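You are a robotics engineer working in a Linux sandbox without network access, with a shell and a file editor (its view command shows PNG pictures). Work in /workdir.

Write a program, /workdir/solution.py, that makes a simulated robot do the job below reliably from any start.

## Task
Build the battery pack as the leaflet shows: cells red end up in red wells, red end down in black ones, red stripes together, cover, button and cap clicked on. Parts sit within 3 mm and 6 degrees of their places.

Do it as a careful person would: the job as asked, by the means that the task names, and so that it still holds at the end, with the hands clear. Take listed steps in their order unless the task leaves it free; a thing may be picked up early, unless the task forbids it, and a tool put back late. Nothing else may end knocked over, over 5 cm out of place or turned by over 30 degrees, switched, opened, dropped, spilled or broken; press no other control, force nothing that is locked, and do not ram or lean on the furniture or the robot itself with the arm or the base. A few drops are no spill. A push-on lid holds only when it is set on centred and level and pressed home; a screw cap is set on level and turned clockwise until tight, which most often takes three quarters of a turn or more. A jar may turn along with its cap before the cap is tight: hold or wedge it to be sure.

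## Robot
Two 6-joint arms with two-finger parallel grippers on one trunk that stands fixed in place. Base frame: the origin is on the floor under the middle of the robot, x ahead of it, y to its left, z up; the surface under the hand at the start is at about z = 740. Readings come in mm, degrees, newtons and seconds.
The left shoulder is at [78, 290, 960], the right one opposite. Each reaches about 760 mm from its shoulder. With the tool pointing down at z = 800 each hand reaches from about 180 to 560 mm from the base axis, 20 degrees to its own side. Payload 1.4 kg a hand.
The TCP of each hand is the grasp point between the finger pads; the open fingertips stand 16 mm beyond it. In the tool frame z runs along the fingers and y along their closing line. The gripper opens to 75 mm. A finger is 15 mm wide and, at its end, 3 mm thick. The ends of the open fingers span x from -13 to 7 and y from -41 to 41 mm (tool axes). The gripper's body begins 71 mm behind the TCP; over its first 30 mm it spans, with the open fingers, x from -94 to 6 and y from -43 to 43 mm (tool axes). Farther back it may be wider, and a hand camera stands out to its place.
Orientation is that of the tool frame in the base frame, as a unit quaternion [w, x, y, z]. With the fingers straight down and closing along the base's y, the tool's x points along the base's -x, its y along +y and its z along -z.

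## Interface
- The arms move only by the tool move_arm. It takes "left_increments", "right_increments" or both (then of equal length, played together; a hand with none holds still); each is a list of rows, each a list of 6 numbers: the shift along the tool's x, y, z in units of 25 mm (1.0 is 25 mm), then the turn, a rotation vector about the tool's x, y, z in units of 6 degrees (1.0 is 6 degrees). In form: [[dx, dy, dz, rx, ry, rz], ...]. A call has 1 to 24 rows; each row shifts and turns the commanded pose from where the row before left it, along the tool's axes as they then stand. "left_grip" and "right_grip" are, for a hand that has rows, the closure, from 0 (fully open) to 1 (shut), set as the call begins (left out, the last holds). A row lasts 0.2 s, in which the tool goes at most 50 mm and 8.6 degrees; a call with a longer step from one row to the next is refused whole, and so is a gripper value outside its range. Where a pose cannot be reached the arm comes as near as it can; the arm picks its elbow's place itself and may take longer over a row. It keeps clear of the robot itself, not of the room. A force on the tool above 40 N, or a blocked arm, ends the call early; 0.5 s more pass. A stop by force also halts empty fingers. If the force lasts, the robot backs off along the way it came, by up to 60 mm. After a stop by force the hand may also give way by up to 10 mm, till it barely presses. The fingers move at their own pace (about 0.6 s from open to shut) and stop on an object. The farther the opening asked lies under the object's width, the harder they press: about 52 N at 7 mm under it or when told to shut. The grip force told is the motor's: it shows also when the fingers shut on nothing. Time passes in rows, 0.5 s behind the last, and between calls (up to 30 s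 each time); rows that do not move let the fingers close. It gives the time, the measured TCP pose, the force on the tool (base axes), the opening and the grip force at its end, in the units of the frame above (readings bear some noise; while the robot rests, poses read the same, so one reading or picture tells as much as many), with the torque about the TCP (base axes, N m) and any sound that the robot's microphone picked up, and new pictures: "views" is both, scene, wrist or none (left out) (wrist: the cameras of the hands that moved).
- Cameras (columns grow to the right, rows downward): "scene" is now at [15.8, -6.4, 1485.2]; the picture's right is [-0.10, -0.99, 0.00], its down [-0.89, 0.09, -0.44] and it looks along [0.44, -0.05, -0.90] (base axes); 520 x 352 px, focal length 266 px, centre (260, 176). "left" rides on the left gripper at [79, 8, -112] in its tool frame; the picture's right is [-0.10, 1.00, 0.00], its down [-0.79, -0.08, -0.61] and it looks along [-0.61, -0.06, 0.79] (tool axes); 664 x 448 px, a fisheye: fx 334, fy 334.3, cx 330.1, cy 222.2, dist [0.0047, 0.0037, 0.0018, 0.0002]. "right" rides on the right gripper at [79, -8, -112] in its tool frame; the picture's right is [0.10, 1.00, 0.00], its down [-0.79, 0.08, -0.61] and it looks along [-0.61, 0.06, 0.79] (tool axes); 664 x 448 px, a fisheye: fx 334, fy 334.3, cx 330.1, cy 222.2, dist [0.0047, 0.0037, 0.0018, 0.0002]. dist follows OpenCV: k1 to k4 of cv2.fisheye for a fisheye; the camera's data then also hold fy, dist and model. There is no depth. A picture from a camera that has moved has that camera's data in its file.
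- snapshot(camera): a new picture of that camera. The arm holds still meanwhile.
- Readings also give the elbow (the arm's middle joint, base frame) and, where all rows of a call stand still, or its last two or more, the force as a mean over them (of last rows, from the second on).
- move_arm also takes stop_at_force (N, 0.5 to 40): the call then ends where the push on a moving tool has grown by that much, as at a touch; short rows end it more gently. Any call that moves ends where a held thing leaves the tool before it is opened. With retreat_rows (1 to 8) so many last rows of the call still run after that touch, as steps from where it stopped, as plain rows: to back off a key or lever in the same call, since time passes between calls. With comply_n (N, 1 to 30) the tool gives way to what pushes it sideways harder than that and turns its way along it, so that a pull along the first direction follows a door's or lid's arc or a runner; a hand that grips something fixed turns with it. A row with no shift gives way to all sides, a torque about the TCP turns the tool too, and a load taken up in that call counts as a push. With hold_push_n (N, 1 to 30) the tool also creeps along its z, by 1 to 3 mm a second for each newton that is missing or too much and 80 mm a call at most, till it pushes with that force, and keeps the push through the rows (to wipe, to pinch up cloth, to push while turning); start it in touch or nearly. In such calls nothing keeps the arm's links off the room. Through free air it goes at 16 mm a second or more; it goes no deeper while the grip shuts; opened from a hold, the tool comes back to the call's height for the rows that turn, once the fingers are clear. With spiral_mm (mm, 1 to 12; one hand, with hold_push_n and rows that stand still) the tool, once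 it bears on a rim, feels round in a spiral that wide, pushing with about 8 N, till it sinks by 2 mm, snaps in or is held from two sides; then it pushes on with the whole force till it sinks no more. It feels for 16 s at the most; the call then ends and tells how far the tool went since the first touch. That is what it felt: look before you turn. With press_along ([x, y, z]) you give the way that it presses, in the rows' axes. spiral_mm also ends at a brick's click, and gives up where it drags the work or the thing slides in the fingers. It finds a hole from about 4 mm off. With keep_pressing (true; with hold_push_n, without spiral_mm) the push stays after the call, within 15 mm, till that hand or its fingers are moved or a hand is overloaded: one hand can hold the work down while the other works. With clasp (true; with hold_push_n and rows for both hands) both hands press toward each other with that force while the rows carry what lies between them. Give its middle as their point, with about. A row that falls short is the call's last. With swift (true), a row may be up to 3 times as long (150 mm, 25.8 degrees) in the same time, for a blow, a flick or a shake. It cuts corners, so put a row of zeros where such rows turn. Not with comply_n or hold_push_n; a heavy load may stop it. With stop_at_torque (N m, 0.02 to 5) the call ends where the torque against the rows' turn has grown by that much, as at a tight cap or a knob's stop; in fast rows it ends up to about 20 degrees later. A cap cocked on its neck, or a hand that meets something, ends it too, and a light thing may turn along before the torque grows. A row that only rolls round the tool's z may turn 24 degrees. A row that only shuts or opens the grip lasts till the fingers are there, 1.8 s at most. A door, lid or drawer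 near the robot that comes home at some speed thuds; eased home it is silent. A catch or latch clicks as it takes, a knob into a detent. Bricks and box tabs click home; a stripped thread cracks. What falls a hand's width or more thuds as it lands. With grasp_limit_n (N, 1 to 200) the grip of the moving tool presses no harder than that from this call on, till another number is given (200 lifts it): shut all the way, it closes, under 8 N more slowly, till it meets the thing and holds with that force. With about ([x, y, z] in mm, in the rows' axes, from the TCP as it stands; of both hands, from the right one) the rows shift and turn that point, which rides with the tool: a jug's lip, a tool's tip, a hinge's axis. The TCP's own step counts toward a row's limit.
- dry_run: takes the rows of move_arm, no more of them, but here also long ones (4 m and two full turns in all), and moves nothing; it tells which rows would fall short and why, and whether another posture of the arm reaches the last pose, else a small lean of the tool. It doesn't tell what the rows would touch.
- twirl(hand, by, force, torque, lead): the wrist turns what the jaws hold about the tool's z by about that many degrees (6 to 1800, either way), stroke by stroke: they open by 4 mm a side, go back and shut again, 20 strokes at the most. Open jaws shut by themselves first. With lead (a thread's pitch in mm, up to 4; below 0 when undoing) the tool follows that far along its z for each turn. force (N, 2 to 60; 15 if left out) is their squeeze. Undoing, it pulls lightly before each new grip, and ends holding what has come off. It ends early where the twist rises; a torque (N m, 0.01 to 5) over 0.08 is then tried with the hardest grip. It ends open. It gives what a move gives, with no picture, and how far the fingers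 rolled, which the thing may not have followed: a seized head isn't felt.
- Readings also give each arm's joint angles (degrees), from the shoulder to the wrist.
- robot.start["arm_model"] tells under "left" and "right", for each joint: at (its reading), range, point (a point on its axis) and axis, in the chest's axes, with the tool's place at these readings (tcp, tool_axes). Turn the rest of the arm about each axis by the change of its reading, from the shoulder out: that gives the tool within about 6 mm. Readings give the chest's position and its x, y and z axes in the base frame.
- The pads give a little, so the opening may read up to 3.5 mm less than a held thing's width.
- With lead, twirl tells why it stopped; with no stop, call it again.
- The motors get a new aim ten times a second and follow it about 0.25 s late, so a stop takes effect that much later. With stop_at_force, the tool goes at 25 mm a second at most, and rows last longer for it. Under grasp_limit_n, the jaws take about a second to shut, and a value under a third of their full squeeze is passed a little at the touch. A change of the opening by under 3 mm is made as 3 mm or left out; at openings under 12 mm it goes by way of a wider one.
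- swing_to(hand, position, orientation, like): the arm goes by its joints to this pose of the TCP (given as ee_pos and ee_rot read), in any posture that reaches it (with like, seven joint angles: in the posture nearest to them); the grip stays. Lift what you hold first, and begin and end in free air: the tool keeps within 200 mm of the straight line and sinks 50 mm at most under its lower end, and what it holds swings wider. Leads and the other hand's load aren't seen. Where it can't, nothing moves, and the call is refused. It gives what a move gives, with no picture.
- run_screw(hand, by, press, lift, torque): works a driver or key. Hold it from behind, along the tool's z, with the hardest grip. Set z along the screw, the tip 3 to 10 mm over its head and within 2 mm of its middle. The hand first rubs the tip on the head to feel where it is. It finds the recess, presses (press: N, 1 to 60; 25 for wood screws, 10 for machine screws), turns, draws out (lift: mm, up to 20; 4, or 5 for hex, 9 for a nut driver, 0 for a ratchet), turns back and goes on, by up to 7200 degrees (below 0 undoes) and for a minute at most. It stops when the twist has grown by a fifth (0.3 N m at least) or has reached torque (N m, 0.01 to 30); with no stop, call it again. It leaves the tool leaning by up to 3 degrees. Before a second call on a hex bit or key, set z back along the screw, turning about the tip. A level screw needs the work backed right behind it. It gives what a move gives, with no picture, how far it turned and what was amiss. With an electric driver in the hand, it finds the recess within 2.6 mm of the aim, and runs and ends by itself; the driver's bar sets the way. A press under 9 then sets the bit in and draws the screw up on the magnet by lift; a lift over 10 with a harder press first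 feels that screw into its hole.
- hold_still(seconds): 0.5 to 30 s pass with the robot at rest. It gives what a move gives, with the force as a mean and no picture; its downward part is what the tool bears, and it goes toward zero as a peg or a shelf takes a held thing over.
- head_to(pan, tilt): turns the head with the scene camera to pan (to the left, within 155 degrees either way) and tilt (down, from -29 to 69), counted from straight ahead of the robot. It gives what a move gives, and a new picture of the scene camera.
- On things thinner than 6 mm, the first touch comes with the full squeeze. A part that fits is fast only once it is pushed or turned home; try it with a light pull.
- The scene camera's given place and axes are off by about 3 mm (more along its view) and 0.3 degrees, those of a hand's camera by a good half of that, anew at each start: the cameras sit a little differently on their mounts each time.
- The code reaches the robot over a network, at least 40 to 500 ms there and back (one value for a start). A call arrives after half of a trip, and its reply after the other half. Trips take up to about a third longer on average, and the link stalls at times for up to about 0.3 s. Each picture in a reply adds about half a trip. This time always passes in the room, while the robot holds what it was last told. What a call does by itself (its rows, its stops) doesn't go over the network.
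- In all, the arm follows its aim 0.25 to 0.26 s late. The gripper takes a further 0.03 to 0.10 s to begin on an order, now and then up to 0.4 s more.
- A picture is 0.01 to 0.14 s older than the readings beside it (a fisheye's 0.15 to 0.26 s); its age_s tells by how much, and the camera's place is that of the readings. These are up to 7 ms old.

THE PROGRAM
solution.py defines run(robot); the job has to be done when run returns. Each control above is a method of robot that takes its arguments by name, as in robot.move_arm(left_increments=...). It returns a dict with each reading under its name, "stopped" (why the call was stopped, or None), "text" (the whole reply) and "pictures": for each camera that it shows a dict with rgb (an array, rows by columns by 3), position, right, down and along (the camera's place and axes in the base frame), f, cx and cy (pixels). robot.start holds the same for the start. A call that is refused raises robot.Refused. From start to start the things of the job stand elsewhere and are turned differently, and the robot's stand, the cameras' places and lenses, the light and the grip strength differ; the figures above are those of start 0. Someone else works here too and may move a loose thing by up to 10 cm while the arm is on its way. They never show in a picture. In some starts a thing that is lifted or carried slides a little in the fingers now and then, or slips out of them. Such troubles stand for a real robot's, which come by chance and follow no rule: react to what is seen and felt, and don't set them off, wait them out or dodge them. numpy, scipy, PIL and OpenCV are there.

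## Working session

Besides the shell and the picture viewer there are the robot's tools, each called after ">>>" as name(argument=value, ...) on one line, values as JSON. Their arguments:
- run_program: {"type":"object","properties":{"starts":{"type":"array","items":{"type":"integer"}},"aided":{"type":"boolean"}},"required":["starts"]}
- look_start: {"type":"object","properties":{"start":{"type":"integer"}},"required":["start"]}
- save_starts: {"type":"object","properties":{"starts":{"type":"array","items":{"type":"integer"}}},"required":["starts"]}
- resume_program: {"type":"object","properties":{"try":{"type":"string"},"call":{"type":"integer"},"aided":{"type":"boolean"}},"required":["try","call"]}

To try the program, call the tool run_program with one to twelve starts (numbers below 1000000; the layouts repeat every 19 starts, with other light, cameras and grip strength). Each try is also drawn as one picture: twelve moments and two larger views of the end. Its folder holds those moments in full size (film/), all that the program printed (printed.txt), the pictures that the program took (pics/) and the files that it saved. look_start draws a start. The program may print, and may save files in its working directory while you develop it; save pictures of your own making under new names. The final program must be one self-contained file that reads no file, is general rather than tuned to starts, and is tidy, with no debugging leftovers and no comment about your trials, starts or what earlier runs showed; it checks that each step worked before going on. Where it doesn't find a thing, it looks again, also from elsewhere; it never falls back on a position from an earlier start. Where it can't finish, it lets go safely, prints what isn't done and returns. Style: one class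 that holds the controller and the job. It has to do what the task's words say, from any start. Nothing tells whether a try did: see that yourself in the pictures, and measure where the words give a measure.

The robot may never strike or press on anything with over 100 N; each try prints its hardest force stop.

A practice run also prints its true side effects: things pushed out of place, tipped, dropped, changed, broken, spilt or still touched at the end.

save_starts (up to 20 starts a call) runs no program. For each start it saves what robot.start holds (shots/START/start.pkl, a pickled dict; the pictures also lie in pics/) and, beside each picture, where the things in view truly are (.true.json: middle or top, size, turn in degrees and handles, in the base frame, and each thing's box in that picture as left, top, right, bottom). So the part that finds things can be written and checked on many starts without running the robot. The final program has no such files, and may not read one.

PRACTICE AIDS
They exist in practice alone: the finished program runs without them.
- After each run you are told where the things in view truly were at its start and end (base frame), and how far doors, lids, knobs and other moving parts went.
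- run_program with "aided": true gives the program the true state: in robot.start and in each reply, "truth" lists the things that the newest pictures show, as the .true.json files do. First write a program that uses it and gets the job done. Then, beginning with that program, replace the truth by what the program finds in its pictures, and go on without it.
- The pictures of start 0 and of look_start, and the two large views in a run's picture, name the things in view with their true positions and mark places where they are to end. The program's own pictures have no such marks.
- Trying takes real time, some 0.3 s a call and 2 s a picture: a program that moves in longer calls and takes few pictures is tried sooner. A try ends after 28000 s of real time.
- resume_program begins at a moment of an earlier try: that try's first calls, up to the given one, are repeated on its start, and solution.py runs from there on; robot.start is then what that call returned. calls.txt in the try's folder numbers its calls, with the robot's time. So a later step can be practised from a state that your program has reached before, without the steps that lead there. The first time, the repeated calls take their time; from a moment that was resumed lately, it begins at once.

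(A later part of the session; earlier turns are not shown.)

```bash
cd /workdir && ls && wc -l src/*.py && cat build.sh
```

```text
004_start12_V.pkl
004_start12_W.pkl
004_start5_V.pkl
004_start5_W.pkl
W.pkl
__pycache__
ba.py
body.py
body2.py
body3.py
body4.py
body5.py
body6.py
build.sh
cal.py
cal2.py
crop.py
crops.py
dev
dg.py
dims.json
dims.py
ed.py
em.py
ex.sh
explib.py
fing.py
ft.py
fv.py
gv.py
jl.py
joint.py
kin.py
lag.py
lag2.py
leaf.py
lg.sh
lib.py
m.py
meas.py
off.py
par.sh
pd.py
pics
pl.py
pl2.py
pt.py
rect.py
res.sh
rib.py
runs
rv.py
sb.sh
shots
solution.py
src
src_v1
src_v2
src_v3
src_v4
src_v5
src_v6
src_v7
st.py
start0
t.py
t1.py
t10.py
t11.py
t11r.py
t12.py
t13.py
t14.py
t15.py
t16.py
t17.py
t18.py
t19.py
t2.py
t3.py
t4.py
t5.py
t6.py
t7.py
t8.py
t9.py
top.py
top2.py
tri.py
truth.py
v
    97 src/a_geom.py
   125 src/b_solid.py
    90 src/c_parts.py
   204 src/d_vision.py
   108 src/e_arm.py
   320 src/f_find.py
   156 src/g_paths.py
   348 src/h_plan.py
   372 src/k_robot.py
   309 src/l_job.py
  2129 total
#!/bin/bash
# usage: build.sh [dev files...]  -> solution.py
cd /workdir; cat src/*.py "$@" > solution.py; python -m py_compile solution.py && wc -l solution.py
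```

```bash
cd /workdir && cat src/l_job.py
```

```text
    # ------------------------------------------------------------ taking and setting down

    def take(self, part, move):
        """Grasps a loose part and lifts it."""
        hand, grasp, part.pose = move.hand, move.grasp, move.taken
        met, _ = stages(grasp, part.pose, move.skew)
        self.attempt, self.focus = (hand, met), part.pose[:3, 3]
        view = self.go_to(hand, met @ shift(z=-BACK_OFF), move.opening)
        for back, cov in ((20, spread(1.5, 1.5, 0.5, 0.7, 0.7, 2)), (0, spread(0.7, 0.7, 0.3, 0.3, 0.3, 1))):
            if self.mistaken(part, view):
                self.attempt = None
                raise Setback(f"the {part.model.name} lies otherwise")
            gone = [part] * (self.refit(part, [view], cov) is False) + self.gone([view])
            if gone:
                self.loose = [t for t in self.loose if t not in gone]
                self.focus = gone[0].pose[:3, 3]
                raise Setback(f"the {gone[0].model.name} is not where it was")
            met, shut = stages(grasp, part.pose, move.skew)
            if back:
                self.approach(hand, met @ shift(z=-back), 11)
                view = self.look(hand)
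        for step, leeway in ((6, 0), (2, 3), (2, 4.5)):
            if length(self.tool(hand)[:3, 3] - met[:3, 3]) > leeway:
                self.glide(hand, met, step=step)
        miss = twist_between(np.eye(4), inv(met) @ self.tool(hand))
        if length(miss[:3]) < 6:
            self.set_jaws(hand, 0)
        self.loose.remove(part)
        if not -4.5 < self.opening(hand) - grasp.width < 2.5:
            self.set_jaws(hand, move.opening)
            self.glide(hand, met @ shift(z=-BACK_OFF), step=12)
            raise Setback(f"the jaws missed the {part.model.name}")
        miss = moved(np.eye(4), miss * (1, 0, 1, 0, 1, 0))
        in_tool = inv(grasp.held @ miss)
        self.arms[hand].held = Record(model=part.model, grasp=grasp, gripped=in_tool, in_tool=in_tool)
        self.unclicked = False
        self.glide(hand, shut @ miss, shift(z=move.lift) @ shut @ miss, look=True)
        self.look(hand)

    def let_go(self, hand, opening):
        """Eases off and opens the jaws."""
        self.arms[hand].held = None
        self.push(hand, np.zeros((1, 3)))
        self.set_jaws(hand, opening)

    def set_down(self, hand, left):
        """Sets the held part down on the board at a given pose."""
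        held = self.arms[hand].held
        met, shut = stages(held.grasp, left)
        rest = shut @ inv(held.grasp.held)
        self.attempt, self.focus = (hand, met), left[:3, 3]
        self.go_to(hand, shift(z=22) @ rest @ inv(held.in_tool))
        self.glide(hand, shift(z=-2.5) @ rest @ inv(held.in_tool), step=5)
        self.let_go(hand, held.grasp.opening)
        met = self.tool(hand) @ inv(shut) @ met
        self.glide(hand, met, met @ shift(z=-BACK_OFF), step=10, look=True)
        part = thing(held.model, left)
        self.loose.append(part)
        if self.refit(part, [self.look(hand)], spread(3, 3, 0.5, 1, 1, 4)) is False:
            self.loose.remove(part)
            raise Setback(f"the {part.model.name} did not stay as it was set down")

    def put_aside(self, hand):
        """Sets the held part down wherever there is room."""
        held = self.arms[hand].held
        spots = free_spots(self.bench.pose, self.obstacles(), np.hypot(*held.model.high[:2]))
        places, costs, tips = resting_places(held.model, spots)
        tools = np.array([stages(held.grasp, place)[0] for place in places])
        costs = costs + TIP_COST * tips + barred_cost(hand, tools, self.barred)
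        costs += posture_cost(hand, self.arms[hand].calibration, tools, held.grasp.opening, np.full(len(tools), LIFT))
        for k in np.argsort(costs)[:np.isfinite(costs).sum()]:
            if np.isfinite(crowding_cost(tools[k, None], held.grasp.opening, self.obstacles(), 1.5)):
                return self.set_down(hand, places[k])
        raise Stuck(f"there is no room to set the {held.model.name} down")

    # ------------------------------------------------------------ putting parts into the pack

    def place_of(self, seat, view=None):
        """Where a seat is now; with a view, after a new measurement of what it sits on."""
        base = next(t for t in self.pack if t.model is seat.base)
        if view and self.refit(base, [view], spread(0.7, 0.7, 0.2, 0.1, 0.1, 0.5)):
            frame = base.pose @ inv(base.seat.place @ base.way_round)
            frame = shift(*frame[:2, 3], self.bench.pose[2, 3]) @ turn("z", heading(frame[:3, 0]))
            for t in self.pack:
                t.pose = frame @ t.seat.place @ t.way_round
        return self.pack[0].pose @ seat.place

    def height_over(self, hand, seat):
        """How far the held part's middle is above where it belongs."""
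        carried = self.tool(hand) @ self.arms[hand].held.in_tool
        return (apply(carried, seat.part.middle) - apply(self.place_of(seat), seat.part.middle))[2]

    def lower(self, hand, seat, aim):
        """Lowers the held part toward its seat in short stretches, as far as it goes. Tells whether it is down."""
        self.check_hold(hand, aim(seat.drop))
        height = self.height_over(hand, seat)
        while True:
            goal = max(height - 16, seat.drop - 3)
            self.glide(hand, aim(height - 2), aim(goal), step=3, look=True)
            self.look(hand)
            self.check_hold(hand, aim(seat.drop))
            height = self.height_over(hand, seat)
            if height > goal + 7 or goal <= seat.drop - 3:
                return height < seat.drop + min(0.55 * seat.rise, 3.5)

    def check_hold(self, hand, tool):
        """A part that has slid in the fingers goes on only if they hold it as before and can follow it to its seat."""
        held, opening = self.arms[hand].held, self.opening(hand)
        if length(twist_between(inv(held.grasp.held), held.in_tool)[3:]) > 6 or opening < held.grasp.width - 4.5:
            cost = posture_cost(hand, self.arms[hand].calibration, tool[None], opening, np.full(1, HOVER))
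            cost += crowding_cost(tool[None], opening, self.obstacles(), -3)
            if opening < held.grasp.width - 4.5 or np.isinf(cost):
                raise Setback(f"the {held.model.name} has slid too far")

    def work_in(self, hand, seat, way_round):
        """Brings the held part down into its seat. Where it lands on the rim, it feels round, then aims anew."""
        held, offset = self.arms[hand].held, OFFSETS[0]

        def aim(height, aside=0.0):
            away = pose(offset + height * UP + aside * self.pack[0].pose[:3, 0])
            return away @ self.place_of(seat) @ way_round @ inv(held.in_tool)

        self.attempt = hand, aim(seat.drop)
        self.check_hold(hand, aim(seat.drop))
        self.place_of(seat, self.go_to(hand, aim(seat.rise + HOVER, seat.aside)))
        self.check_hold(hand, aim(seat.drop))
        for offset in OFFSETS:
            self.approach(hand, aim(seat.rise + 5, seat.aside), 4)
            self.place_of(seat, self.look(hand))
            if self.lower(hand, seat, aim):
                return
            height = self.height_over(hand, seat)
            self.push(hand, SPIRAL - 3 * UP, aim(height))
            if self.height_over(hand, seat) < min(height, seat.rise) - 1 and self.lower(hand, seat, aim):
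                return
            self.glide(hand, aim(seat.rise + 10), step=8)
        raise Setback(f"the {seat.part.name} does not go in")

    def press_home(self, hand):
        """Bears down, harder each time, until the part clicks."""
        for most in (15, 24, 30):
            if not self.clicked:
                self.push(hand, -np.outer([*np.linspace(4, most, 5), most, most, most, most / 2, 2], UP))

    def press_on(self, part):
        """Presses a part home with shut fingertips."""
        touch = plan_touch(apply(part.pose, part.seat.press), self.obstacles(part), self.calibrations(), self.barred)
        if np.isinf(touch.cost):
            raise Setback(f"the {part.model.name} is out of reach")
        hand, tool = self.attempt = touch.hand, touch.tool
        self.go_to(hand, shift(z=LIFT) @ tool, 0)
        self.approach(hand, shift(z=5) @ tool, 4)
        self.look(hand)
        self.glide(hand, shift(z=-1) @ tool, step=3)
        self.press_home(hand)
        self.glide(hand, shift(z=BACK_OFF) @ tool, step=10)

    def sits(self, part, view):
        """Whether a part is seen in its place, the right way round. In doubt, a picture from elsewhere decides."""
        if self.mistaken(part, view):
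            return False
        views, middle = [view], pose(part.model.middle)
        for slack, doubt in ((0.8, 1), (1, 2.5)):
            self.place_of(part.seat, view)
            shown = self.refit(part, views, spread(1, 1, 2, 1.5, 1.5, 1.5) * doubt ** 2)
            error = twist_between(self.place_of(part.seat) @ part.way_round @ middle, part.pose @ middle)
            off = length(error[:2]), abs(error[2]), length(error[3:5] if part.model is CELL else error[3:])
            if shown and (off < slack * np.array(part.seat.tolerance)).all():
                return True
            if slack < 1:
                view = self.look_at(apply(part.pose, part.model.middle), 220, unlike=views) or view
                views.append(view)
        if not shown:
            self.loose.remove(part)
        return False

    def insert(self, seat, move):
        """Works the held part into its seat, lets go, and checks that it sits or has clicked on."""
        hand, held = move.hand, self.arms[move.hand].held
        way_round = inv(shift(z=seat.drop) @ self.place_of(seat)) @ move.left
        self.focus, self.clicked = move.left[:3, 3], False
        self.work_in(hand, seat, way_round)
        if seat.press and length(apply(inv(held.in_tool), PADS)[:2]) < 15:
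            self.press_home(hand)
        self.let_go(hand, held.grasp.width + SNUG)
        self.glide(hand, self.tool(hand) @ shift(z=-BACK_OFF), step=10, look=True)
        part = thing(seat.part, self.place_of(seat) @ way_round, seat=seat, way_round=way_round)
        self.loose.append(part)
        view = self.look(hand)
        if not (seat.press and self.clicked or self.sits(part, view)):
            raise Setback(f"the {seat.part.name} does not sit in its place")
        for failures in range(2):
            if seat.press and not self.clicked:
                self.bar_attempt(failures)
                self.press_on(part)
        if seat.press and not self.clicked:
            self.unclicked = True
            raise Setback(f"the {seat.part.name} did not click")
        self.count_in(part)

    def count_in(self, part):
        """Makes a part that sits one of the pack."""
        part.pose = self.place_of(part.seat) @ part.way_round
        self.loose.remove(part)
        self.pack.append(part)

    def check_pack(self):
        """Makes sure that the uppermost parts have not been knocked askew. Those that have count as loose again."""
        if any(map(self.on_pack, self.loose)):
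            return
        while len(self.pack) > 1 and not self.pack[-1].seat.press:
            part = self.pack[-1]
            view = self.look_at(apply(part.pose, part.model.middle), 220)
            self.loose.append(self.pack.pop())
            if view is None or self.sits(part, view):
                return self.count_in(part)

    # ------------------------------------------------------------ the job

    def plan(self, seat, goal):
        """The part that is easiest to bring to a seat, with its first move. One loose on the pack comes first."""
        parts = [t for t in self.loose if t.model is seat.part]
        on_pack = [t for t in parts if self.on_pack(t)]
        alike = [t for t in parts if t.pose[2, 2] * goal.pose[2, 2] > 0.5]
        for some, cramped in ((on_pack, True), (alike, False), (parts, False), (parts, True)):
            plans = [(part, plan_moves(part, goal, self.obstacles(part), self.bench.pose, self.calibrations(),
                                       self.barred, max(LIFT, (seat.rise + 8) * (part in on_pack)), cramped))
                     for part in some]
            if any(moves for _, moves in plans):
                return min(((part, moves[0]) for part, moves in plans if moves), key=lambda plan: plan[1].cost)
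        return None, None

    def advance(self, seat):
        """Makes the next move toward filling a seat."""
        goal = Record(pose=shift(z=seat.drop) @ self.place_of(seat), rise=seat.rise - seat.drop)
        for part in self.loose:
            if part.model is seat.part is BUTTON:
                self.find_top(part)
        part, move = self.plan(seat, goal)
        if move is None:
            for part in [t for t in self.loose if t.model is seat.part]:
                self.focus, self.barred = part.pose[:3, 3], self.barred[1:]
                self.loose.remove(part)
            raise Setback(f"no {seat.part.name} can be taken")
        self.take(part, move)
        if move.seats:
            self.insert(seat, move)
        else:
            self.set_down(move.hand, move.left)

    def recover(self, setbacks):
        """Empties the hands and finds what is missing. After repeated setbacks it doubts the pack, too."""
        for hand, arm in self.arms.items():
            if arm.held:
                self.put_aside(hand)
        if setbacks % 4:
            self.search_near(self.focus)
        if setbacks % 3 == 0:
            self.check_pack()
        if self.missing():
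            self.search_everywhere()

    def install(self, seat):
        """Brings a part to its seat, and tries in other ways after each setback; or finds that the pack is upset."""
        index, setbacks, troubled = len(self.pack) - 1, 0, False
        while len(self.pack) - 1 == index:
            self.attempt, self.tries[index] = None, self.tries[index] + 1
            if self.tries[index] > 32:
                raise Stuck(f"the {seat.part.name} could not be put in its place")
            try:
                if troubled:
                    self.recover(setbacks)
                else:
                    self.advance(seat)
                troubled = False
            except (Setback, self.robot.Refused, np.linalg.LinAlgError):
                setbacks, troubled = setbacks + 1, True
                self.bar_attempt()

    def withdraw(self):
        """Sets down whatever is held, and takes both arms aside."""
        for hand, arm in self.arms.items():
            for _ in range(3):
                try:
                    if arm.held:
                        self.put_aside(hand)
                except (Setback, Stuck):
                    self.bar_attempt()
            if arm.held:
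                self.let_go(hand, arm.held.grasp.opening)
        for hand, arm in self.arms.items():
            if not arm.parked:
                self.park(hand)

    def build(self):
        try:
            self.find_furniture()
            self.search_everywhere()
            self.find_red_end()
            while len(self.pack) <= len(SEATS):
                self.install(SEATS[len(self.pack) - 1])
        except Exception as reason:
            print(f"Stopped: {reason}. Not in place:", ", ".join(seat.part.name for seat in SEATS[len(self.pack[1:]):]))
        finally:
            self.withdraw()


def run(robot):
    PackBuilder(robot).build()
```

```bash
cd /workdir && cat src/k_robot.py
```

```text
# ---------------------------------------------------------------- the controller

UNMODELLED = spread(0.6, 0.6, 0.6, 0.2, 0.2, 0.2)
PARKED = np.array([-25.0, -22, 122, 78, 90, -25])
PADS = (0, 0, TIP - 4)  # where the fingers bear on a part
PAD_POINTS = [(x, 0, TIP - z) for x in (-6, 0, 6) for z in (0, 5, 10)]
SPIRAL = np.vstack([apply(turn("z", 60 * np.arange(22)), (1, 0, 0)) * np.linspace(0.6, 2.8, 22)[:, None],
                    np.zeros((2, 3))])
OFFSETS = apply(turn("z", [0, 0, 0, 120, 240, 60, 180, 300]), (1, 0, 0)) * np.c_[[0, 0, 1.3, 1.3, 1.3, 2.3, 2.3, 2.3]]


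class Setback(Exception):
    """A step has failed; it may be tried in another way."""


class Stuck(Exception):
    """The job cannot go on."""


class PackBuilder:
    def __init__(self, robot):
        self.robot, self.reading = robot, robot.start
        self.arms = {hand: Record(command=self.read_pose(hand), droop=np.zeros(6), friction=FRICTION, bias=np.zeros(3),
                                  parked=False, held=None, calibration=UNCALIBRATED,
                                  cov=np.diag(CALIBRATION_SIGMA ** 2), sightings=[], nudge=np.eye(4),
                                  mount=inv(self.read_pose(hand)) @ make_view(robot.start["pictures"][hand]).pose,
                                  gain=np.ones(3, np.float32))
                     for hand in HANDS}
        self.bench, self.fixtures, self.furniture, self.pack, self.loose = None, None, [], [], []
        self.attempt, self.barred = None, []  # the hand and tool pose that are being tried, and those that have failed
        self.focus, self.survey = None, []  # where a missing part is sought first, and the last views of the bench
        self.clicked, self.unclicked = False, False  # whether a click was heard, or a part sits that gave none
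        self.tries = [0] * len(SEATS)

    # ------------------------------------------------------------ readings

    def order(self, control, **arguments):
        """Calls one of the robot's controls, keeps its readings and listens for a click."""
        reply = getattr(self.robot, control)(**arguments)
        self.clicked |= any(sound in str(reply.get("heard")) for sound in ("snap", "click"))
        self.reading = reply if "clock" in reply else self.reading
        return reply

    def read_pose(self, hand):
        w, *vector = self.reading[hand + "_ee_rot"]
        return pose(self.reading[hand + "_ee_pos"], Rotation.from_quat([*vector, w]).as_matrix())

    def joints(self, hand):
        return joints_for(hand, self.read_pose(hand))

    def opening(self, hand):
        return max(0.0, self.reading[hand + "_width"])

    def tool(self, hand):
        """The true pose of the tool."""
        return true_tool(hand, self.arms[hand].calibration, self.joints(hand)) @ self.arms[hand].nudge

    def joints_to(self, hand, tool):
        return readings_for(hand, self.arms[hand].calibration, tool @ inv(self.arms[hand].nudge))

    def calibrations(self):
        return {hand: arm.calibration for hand, arm in self.arms.items()}

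    def things(self, *but):
        return [t for t in self.furniture + self.pack + self.loose if t not in but]

    def obstacles(self, *but):
        return self.things(*but) + [self.fixtures]

    def on_pack(self, part):
        middle = apply(inv(self.pack[0].pose) @ part.pose, part.model.middle)
        return (abs(middle[:2]) < TRAY.high[:2] + 5).all()

    def bar_attempt(self, times=1):
        """Makes the planner shun what is being tried."""
        self.barred += [self.attempt] * times if self.attempt else []

    # ------------------------------------------------------------ moving

    def play(self, commands, opening=None, look=False):
        """Sends joint angles, one set for each row, to one hand or both. Tells whether all rows ran."""
        rows = {}
        for hand, joints in commands.items():
            last, rows[hand] = self.arms[hand].command, []
            for T in tool_at(hand, joints):
                for step in line_between(last, T, 48, 8.3):
                    rows[hand].append((twist_between(np.eye(4), inv(last) @ step) / np.repeat([25, 6], 3), step))
                    last = step
        count = max(map(len, rows.values())) + 2 * look
        for first in range(0, count, 24):
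            arguments = {"views": "wrist" if look and first + 24 >= count else "none"}
            for hand, all_rows in rows.items():
                some = (all_rows + [(np.zeros(6), all_rows[-1][1])] * count)[first:min(first + 24, count)]
                arguments[hand + "_increments"] = [row.round(6).tolist() for row, _ in some]
                self.arms[hand].command = some[-1][1]
                if opening is not None:
                    arguments[hand + "_grip"] = float(np.clip(1 - opening / 75, 0, 1))
            reply = self.order("move_arm", **arguments)
            stopped = reply["stopped"] or ""
            if stopped or "out of reach" in reply["text"]:
                for hand in commands:
                    self.focus = self.tool(hand)[:3, 3]
                    self.anchor(hand)
                    if "left the tool" in stopped and self.arms[hand].held:
                        self.lose(hand)
                return False
        return True

    def anchor(self, hand):
        """Makes the arm's present pose its commanded one."""
        self.arms[hand].command = self.read_pose(hand)
        try:
            self.order("swing_to", hand=hand, position=self.reading[hand + "_ee_pos"],
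                       orientation=self.reading[hand + "_ee_rot"], like=self.reading[hand + "_joint angles"])
        except self.robot.Refused:
            pass

    def follow(self, hand, joints, opening=None, look=False):
        """Leads the joints through the given angles, each ahead of its droop and friction, and learns both."""
        arm = self.arms[hand]
        leads = [np.clip((joints_for(hand, arm.command) - arm.droop - self.joints(hand)) / arm.friction, -1, 1)]
        for change in np.diff(np.vstack([self.joints(hand), joints]), axis=0):
            leads.append(np.clip(leads[-1] + change / 0.08, -1, 1))
        arm.parked = False
        done = self.play({hand: joints + arm.droop + arm.friction * leads[1:]}, opening, look)
        miss, error = self.read_pose(hand)[:3, 3] - tool_at(hand, joints[-1])[:3, 3], joints[-1] - self.joints(hand)
        if done and length(miss) < 7 and miss[2] < 2.5:
            arm.droop = np.clip(arm.droop + 0.12 * error, -0.8, 0.8)
            arm.friction = np.clip(arm.friction + 0.05 * error * leads[-1], 0.4 * FRICTION, 2 * FRICTION)
        return done

    def glide(self, hand, *tools, step=8, opening=None, look=False):
        """Moves the tool in straight lines through the given poses."""
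        poses = [line_between(a, b, step, step / 2) for a, b in zip((self.tool(hand), *tools), tools)]
        return self.follow(hand, self.joints_to(hand, pose(self.arms[hand].bias) @ np.vstack(poses)), opening, look)

    def approach(self, hand, tool, step):
        """Glides toward the work through free air. A clear miss is made up for until the tool travels on."""
        arm = self.arms[hand]
        self.glide(hand, tool, step=step, look=True)
        miss = (self.tool(hand) - tool)[:3, 3]
        arm.bias = np.clip(arm.bias - 0.6 * unit(miss) * max(0, length(miss) - 1.2), -3, 3)

    def push(self, hand, forces, tool=None):
        """Bears on what the fingers touch with one force for each row, by commanding the soft joints beyond it."""
        q = self.joints(hand) if tool is None else self.joints_to(hand, pose(self.arms[hand].bias) @ tool)
        frames = joint_frames(hand, q)
        beyond = np.degrees(torques(hand, frames, apply(frames[-1], PADS), forces) / STIFFNESS)
        self.play({hand: q + self.arms[hand].droop + beyond})

    def set_jaws(self, hand, opening):
        self.play({hand: joints_for(hand, self.arms[hand].command)[None]}, opening)

    def travel(self, hand, joints, opening=None, look=False):
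        """Goes through free air to the given joint angles, with the other arm aside. An empty hand keeps high."""
        arm, other = self.arms[hand], HANDS[hand == "left"]
        if not self.arms[other].parked and joints is not PARKED:
            self.park(other)
        arm.bias, width = np.zeros(3), max(self.opening(hand), opening or 0)
        cloud = np.vstack([hand_cloud(width), *([part_cloud(arm.held.model, arm.held.in_tool)] if arm.held else [])])
        lowest = self.bench.pose[2, 3] + (0 if arm.held else 95)
        for leeway in (7, 12, 12):
            path = find_path(hand, arm.calibration, self.joints(hand), joints, cloud, width, self.obstacles(), lowest)
            done = self.follow(hand, paced(path), opening, look)
            if length(tool_at(hand, joints)[:3, 3] - self.read_pose(hand)[:3, 3]) < leeway:
                return True
            if done:
                self.anchor(hand)
            if arm.held:
                self.look(hand)
        return False

    def go_to(self, hand, tool, opening=None):
        """Travels to a tool pose and looks."""
        if not self.travel(hand, self.joints_to(hand, tool), opening, look=True):
            self.bar_attempt(2)
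            raise Setback("the arm did not get there")
        return self.look(hand)

    def park(self, hand):
        self.travel(hand, PARKED)
        self.arms[hand].parked = True

    # ------------------------------------------------------------ looking

    def picture(self, hand):
        pictures = self.reading["pictures"]
        return pictures.pop(hand) if hand in pictures else self.order("snapshot", camera=hand)["pictures"][hand]

    def find_mount(self, hand, picture):
        """The fingers in the picture tell how the camera sits on the hand."""
        arm, (*fingers, palm) = self.arms[hand], hand_things(np.eye(4), self.opening(hand))
        cov = spread(0.9, 0.9, 3, 0.03, 0.03, 0.03, axes=arm.mount)
        fit = fit_camera(make_view(picture, arm.mount), fingers, [palm], cov, reaches=(10, 6, 3))
        arm.mount = fit.pose if fit.support > 0.5 else arm.mount

    def look(self, hand):
        """A picture of the hand's camera. It tells the camera's true pose, and how a part lies in the fingers."""
        arm, q = self.arms[hand], self.joints(hand)
        view = make_view(self.picture(hand), self.tool(hand) @ arm.mount)
        view.blockers, view.gain = hand_things(self.tool(hand), self.opening(hand)), arm.gain
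        if arm.held:
            self.see_grip(hand, view)
        view = from_elsewhere(view, true_tool(hand, arm.calibration, q) @ arm.mount)
        motion = camera_motion(hand, arm.calibration, q, arm.mount)
        marks, strain = [self.bench, *self.pack], length(arm.command[:3, 3] - self.read_pose(hand)[:3, 3])
        unmodelled = UNMODELLED * max(1, strain / 6) ** 2
        fit = find_camera(view, marks, self.things(*marks), motion @ arm.cov @ motion.T + unmodelled)
        if fit.support > 0.55 and fit.count > 30:
            weight = np.linalg.inv(np.linalg.inv(fit.information + 1e-6 * np.eye(6)) + unmodelled)
            arm.sightings.append(Record(q=q, camera=fit.pose, weight=weight))
            arm.calibration, arm.cov = calibrate(hand, arm.calibration, arm.sightings, arm.mount)
            view = from_elsewhere(view, fit.pose)
        arm.nudge = inv(true_tool(hand, arm.calibration, q)) @ view.pose @ inv(arm.mount)
        balance(view, self.things())
        arm.gain = view.gain
        return view

    def lose(self, hand):
        name, self.arms[hand].held = self.arms[hand].held.model.name, None
        self.focus, self.attempt = self.tool(hand)[:3, 3], None
        raise Setback(f"the {name} slipped out")

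    def see_grip(self, hand, view):
        """Measures the held part's pose in the fingers: as it was gripped, unless the picture clearly differs."""
        held, tool, others = self.arms[hand].held, self.tool(hand), self.things()
        lever = apply(tool @ held.in_tool, held.model.middle) - apply(tool, PADS)
        sunk, fit, slid = inv(tool) @ shift(z=-10) @ tool @ held.in_tool, None, False
        for start, scale, enough in ((held.gripped, 0.6, 0.72), (held.in_tool, 1.5, 0.72),
                                     (held.in_tool, 4, 0.6), (sunk, 5, 0)):
            cov = spread(scale, 0.3 * scale, 0.8 * scale, 0.6 * scale, 2.2 * scale, 0.6 * scale, axes=tool, lever=lever)
            trial = fit_things([thing(held.model, tool @ start)], [view], others, cov, True, (4, 3, 2))
            at_pads = distance_to(apply(tool, PAD_POINTS), [thing(held.model, trial.pose)], 10).min() < 2.5
            if fit is None or at_pads and trial.support > fit.support + 0.07 and not presence(
                    thing(held.model, trial.pose), view, others, [thing(held.model, fit.pose)]) < 0.5:
                fit, slid = trial, fit is not None
            if fit.support > enough:
                break
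        doubtful = held.grasp.width < THIN and fit.support < 0.6
        unseen = doubtful and presence(thing(held.model, fit.pose), view, others) < 0.4
        if unseen or self.opening(hand) < min(held.grasp.width - 4.5, 1):
            self.lose(hand)
        if fit.support > 0.45:
            held.in_tool = moved(held.in_tool, twist_between(held.in_tool, inv(tool) @ fit.pose) * (1 if slid else 0.6))
            held.gripped = held.in_tool if slid else held.gripped
        view.blockers.append(thing(held.model, tool @ held.in_tool))

    def refit(self, part, views, cov):
        """Measures a part's pose anew. Tells whether the pictures show it there; None if it is hidden.

        Where glare or shade spoils its colours its edges must be clear, the more so among the edges of the pack.
        """
        others = self.things(part)
        fit = fit_things([part], views, others, cov, True, (4, 3, 2))
        share = mean_presence(thing(part.model, fit.pose), views, others)
        if fit.count < 25 and np.isnan(share):
            return None
        clear = 0.72 if self.on_pack(part) else 0.55
        shown = bool(fit.support > (0.4 if share > 0.8 else clear if share <= 0.55 else 0.5))
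        part.pose = fit.pose if shown else part.pose
        return shown

    def mistaken(self, part, view):
        """Whether a near view shows that a part only seemed to lie as was thought. If so, its pose is put right."""
        cov = spread(2, 2, 1, 1, 1, 2)
        own, *rivals = (fit_things([thing(part.model, part.pose @ T)], [view], self.things(part), cov, True)
                        for T in part.model.lookalikes)
        better = [fit for fit in rivals if fit.support > max(own.support + 0.06, 0.62) and fit.count > 0.7 * own.count]
        part.pose = max(better, key=lambda fit: fit.support).pose if better else part.pose
        return bool(better)

    def look_at(self, point, distance=300, hands=HANDS, unlike=(), side=None):
        """A picture of a point from where a hand gets easily: from a given side, or unlike the given views."""
        options = []
        for hand in hands:
            tools, cost = viewpoints(hand, self.arms[hand].mount, point, distance)
            q, eyes = self.joints_to(hand, tools), apply(tools, self.arms[hand].mount[:3, 3])
            cost = cost + np.maximum(0, -SIDE[hand] * point[1] / 40) + 2 * self.arms[hand].parked
            cost += 20 * (cast(self.furniture, point + 20 * UP, unit(eyes - point)).depth < distance)
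            cost += 0 if side is None else (angle_between(eyes - point, side) / 6) ** 2
            for view in unlike:
                cost += 12 * np.exp(-(angle_between(eyes - point, view.pose[:3, 3] - point) / 20) ** 2)
            reached = (range_left(q) > 4) & (body_room(hand, q, 0) > 12)
            options += [(cost[k], hand, tools[k], q[k]) for k in np.flatnonzero(reached)]
        for _, hand, tool, q in sorted(options, key=lambda option: option[0]):
            if clearance(tool, hand_cloud(0), self.obstacles()) > 25 and self.travel(hand, q, opening=0, look=True):
                return self.look(hand)
        return None

    # ------------------------------------------------------------ finding

    def find_furniture(self):
        """With both arms aside, the head camera finds the bench and the leaflet."""
        for hand in HANDS:
            self.find_mount(hand, self.reading["pictures"].pop(hand))
        self.play({hand: np.linspace(self.joints(hand), PARKED, 9)[1:] for hand in HANDS})
        for hand in HANDS:
            self.anchor(hand)
            self.arms[hand].parked = True
        for pan, tilt in ((0, 62), (15, 55), (-15, 55), (0, 68), (0, 45)):
            view = make_view(self.order("head_to", pan=pan, tilt=tilt)["pictures"]["scene"])
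            fit = find_bench(view, 740 + BOARD_HEIGHT)
            if fit.support > 0.6:
                break
        else:
            raise Stuck("the bench is not to be seen")
        self.bench, self.fixtures, self.focus = thing(BENCH, fit.pose), thing(FIXTURES, fit.pose), fit.pose[:3, 3]
        self.pack = [thing(TRAY, fit.pose, seat=TRAY_SEAT, way_round=np.eye(4))]
        self.furniture = [self.bench, thing(LEAFLET, find_leaflet(view, fit.pose).pose), thing(TRUNK, np.eye(4)),
                          *(thing(shape, fit.pose) for shape in (GROUND, STAND, SURROUNDINGS))]

    def missing(self):
        """The models of the parts whose whereabouts are not known."""
        wanted = [seat.part for seat in SEATS]
        for t in self.pack[1:] + self.loose + [arm.held for arm in self.arms.values() if arm.held]:
            wanted.remove(t.model)
        return wanted

    def gone(self, views, within=330):
        """The loose parts that the views show to be no longer where they were."""
        def is_gone(part):
            near = [view for view in views if length(view.pose[:3, 3] - part.pose[:3, 3]) < within]
            return (mean_presence(part, near, self.things(part)) < 0.45
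                    and fit_things([part], near, self.things(part), UNMODELLED).support < 0.45)

        return [part for part in self.loose if is_gone(part)]

    def search(self, views):
        """Forgets the parts that are gone and looks in the views for the missing ones, the large ones first."""
        gone = self.gone(views, 450)
        self.loose = [part for part in self.loose if part not in gone]
        for group in ((COVER, CIRCUIT), (COVER, CIRCUIT, CRADLE, CELL), (), (), None):
            wanted = [shape for shape in self.missing() if not group or shape in group]
            if wanted and (group is None or len(self.missing()) > 3):
                self.loose += find_parts(wanted, views, self.things(), self.bench.pose, thorough=group is None)

    def search_near(self, point):
        views = []
        while self.missing() and len(views) < 4:
            view = self.look_at(point * (1, 1, 0) + UP * self.bench.pose[2, 3], unlike=views)
            if view is None:
                break
            views.append(view)
            if len(views) > 1:
                self.search(views)

    def search_everywhere(self):
        """Pictures of the whole bench, each half by the hand on its side, and from other angles than last time."""
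        spots = ((70, -70), (110, -170), (280, -170), (430, -130), (380, 50), (230, 60), (60, 60))
        views = [self.look_at(apply(self.bench.pose, (-SIDE[hand] * x, y, 0)), hands=[hand], unlike=self.survey)
                 for hand in HANDS for x, y in spots]
        self.survey = [view for view in views if view]
        self.search(self.survey)

    def find_red_end(self):
        """The tray fits its nest either way round. The pictures of the bench tell at which end its red stripes are."""
        tray = self.pack[0]
        tray.pose = max((tray.pose, tray.pose @ REVERSED),
                        key=lambda T: redness(thing(TRAY, T), self.survey, self.things(tray)))

    def find_top(self, button):
        """The button's long faces are alike but for the ribs on its top. Turns its frame to the likeliest of them."""
        rolls = pose(BUTTON.middle) @ turn("y", np.arange(0, 360, 90)) @ pose(-BUTTON.middle)
        scores = np.full(4, np.nan)
        for corner in sorted((button.pose @ turn("y", np.arange(45, 360, 90)))[:, :3, 2], key=lambda corner: corner[0]):
            if corner[2] > -0.3 and not (scores > 3.2).any():
                view = self.look_at(apply(button.pose, BUTTON.middle), 175, side=unit(corner * (1, 1, 0)) + UP)
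                if view and self.refit(button, [view], spread(1.5, 1.5, 0.5, 0.7, 0.7, 2)):
                    ribs = [ribbing(thing(BUTTON, T), view, self.things(button)) for T in button.pose @ rolls]
                    scores = np.fmax(scores, ribs)
        poses, merit = button.pose @ rolls, np.nan_to_num(np.maximum(scores - 2.2, -1.2)) + (1.5, 0, -0.2, 0)
        button.pose = poses[np.argmax(merit - 2.5 * self.unclicked * (poses[:, 2, 2] > 0.9))]
```

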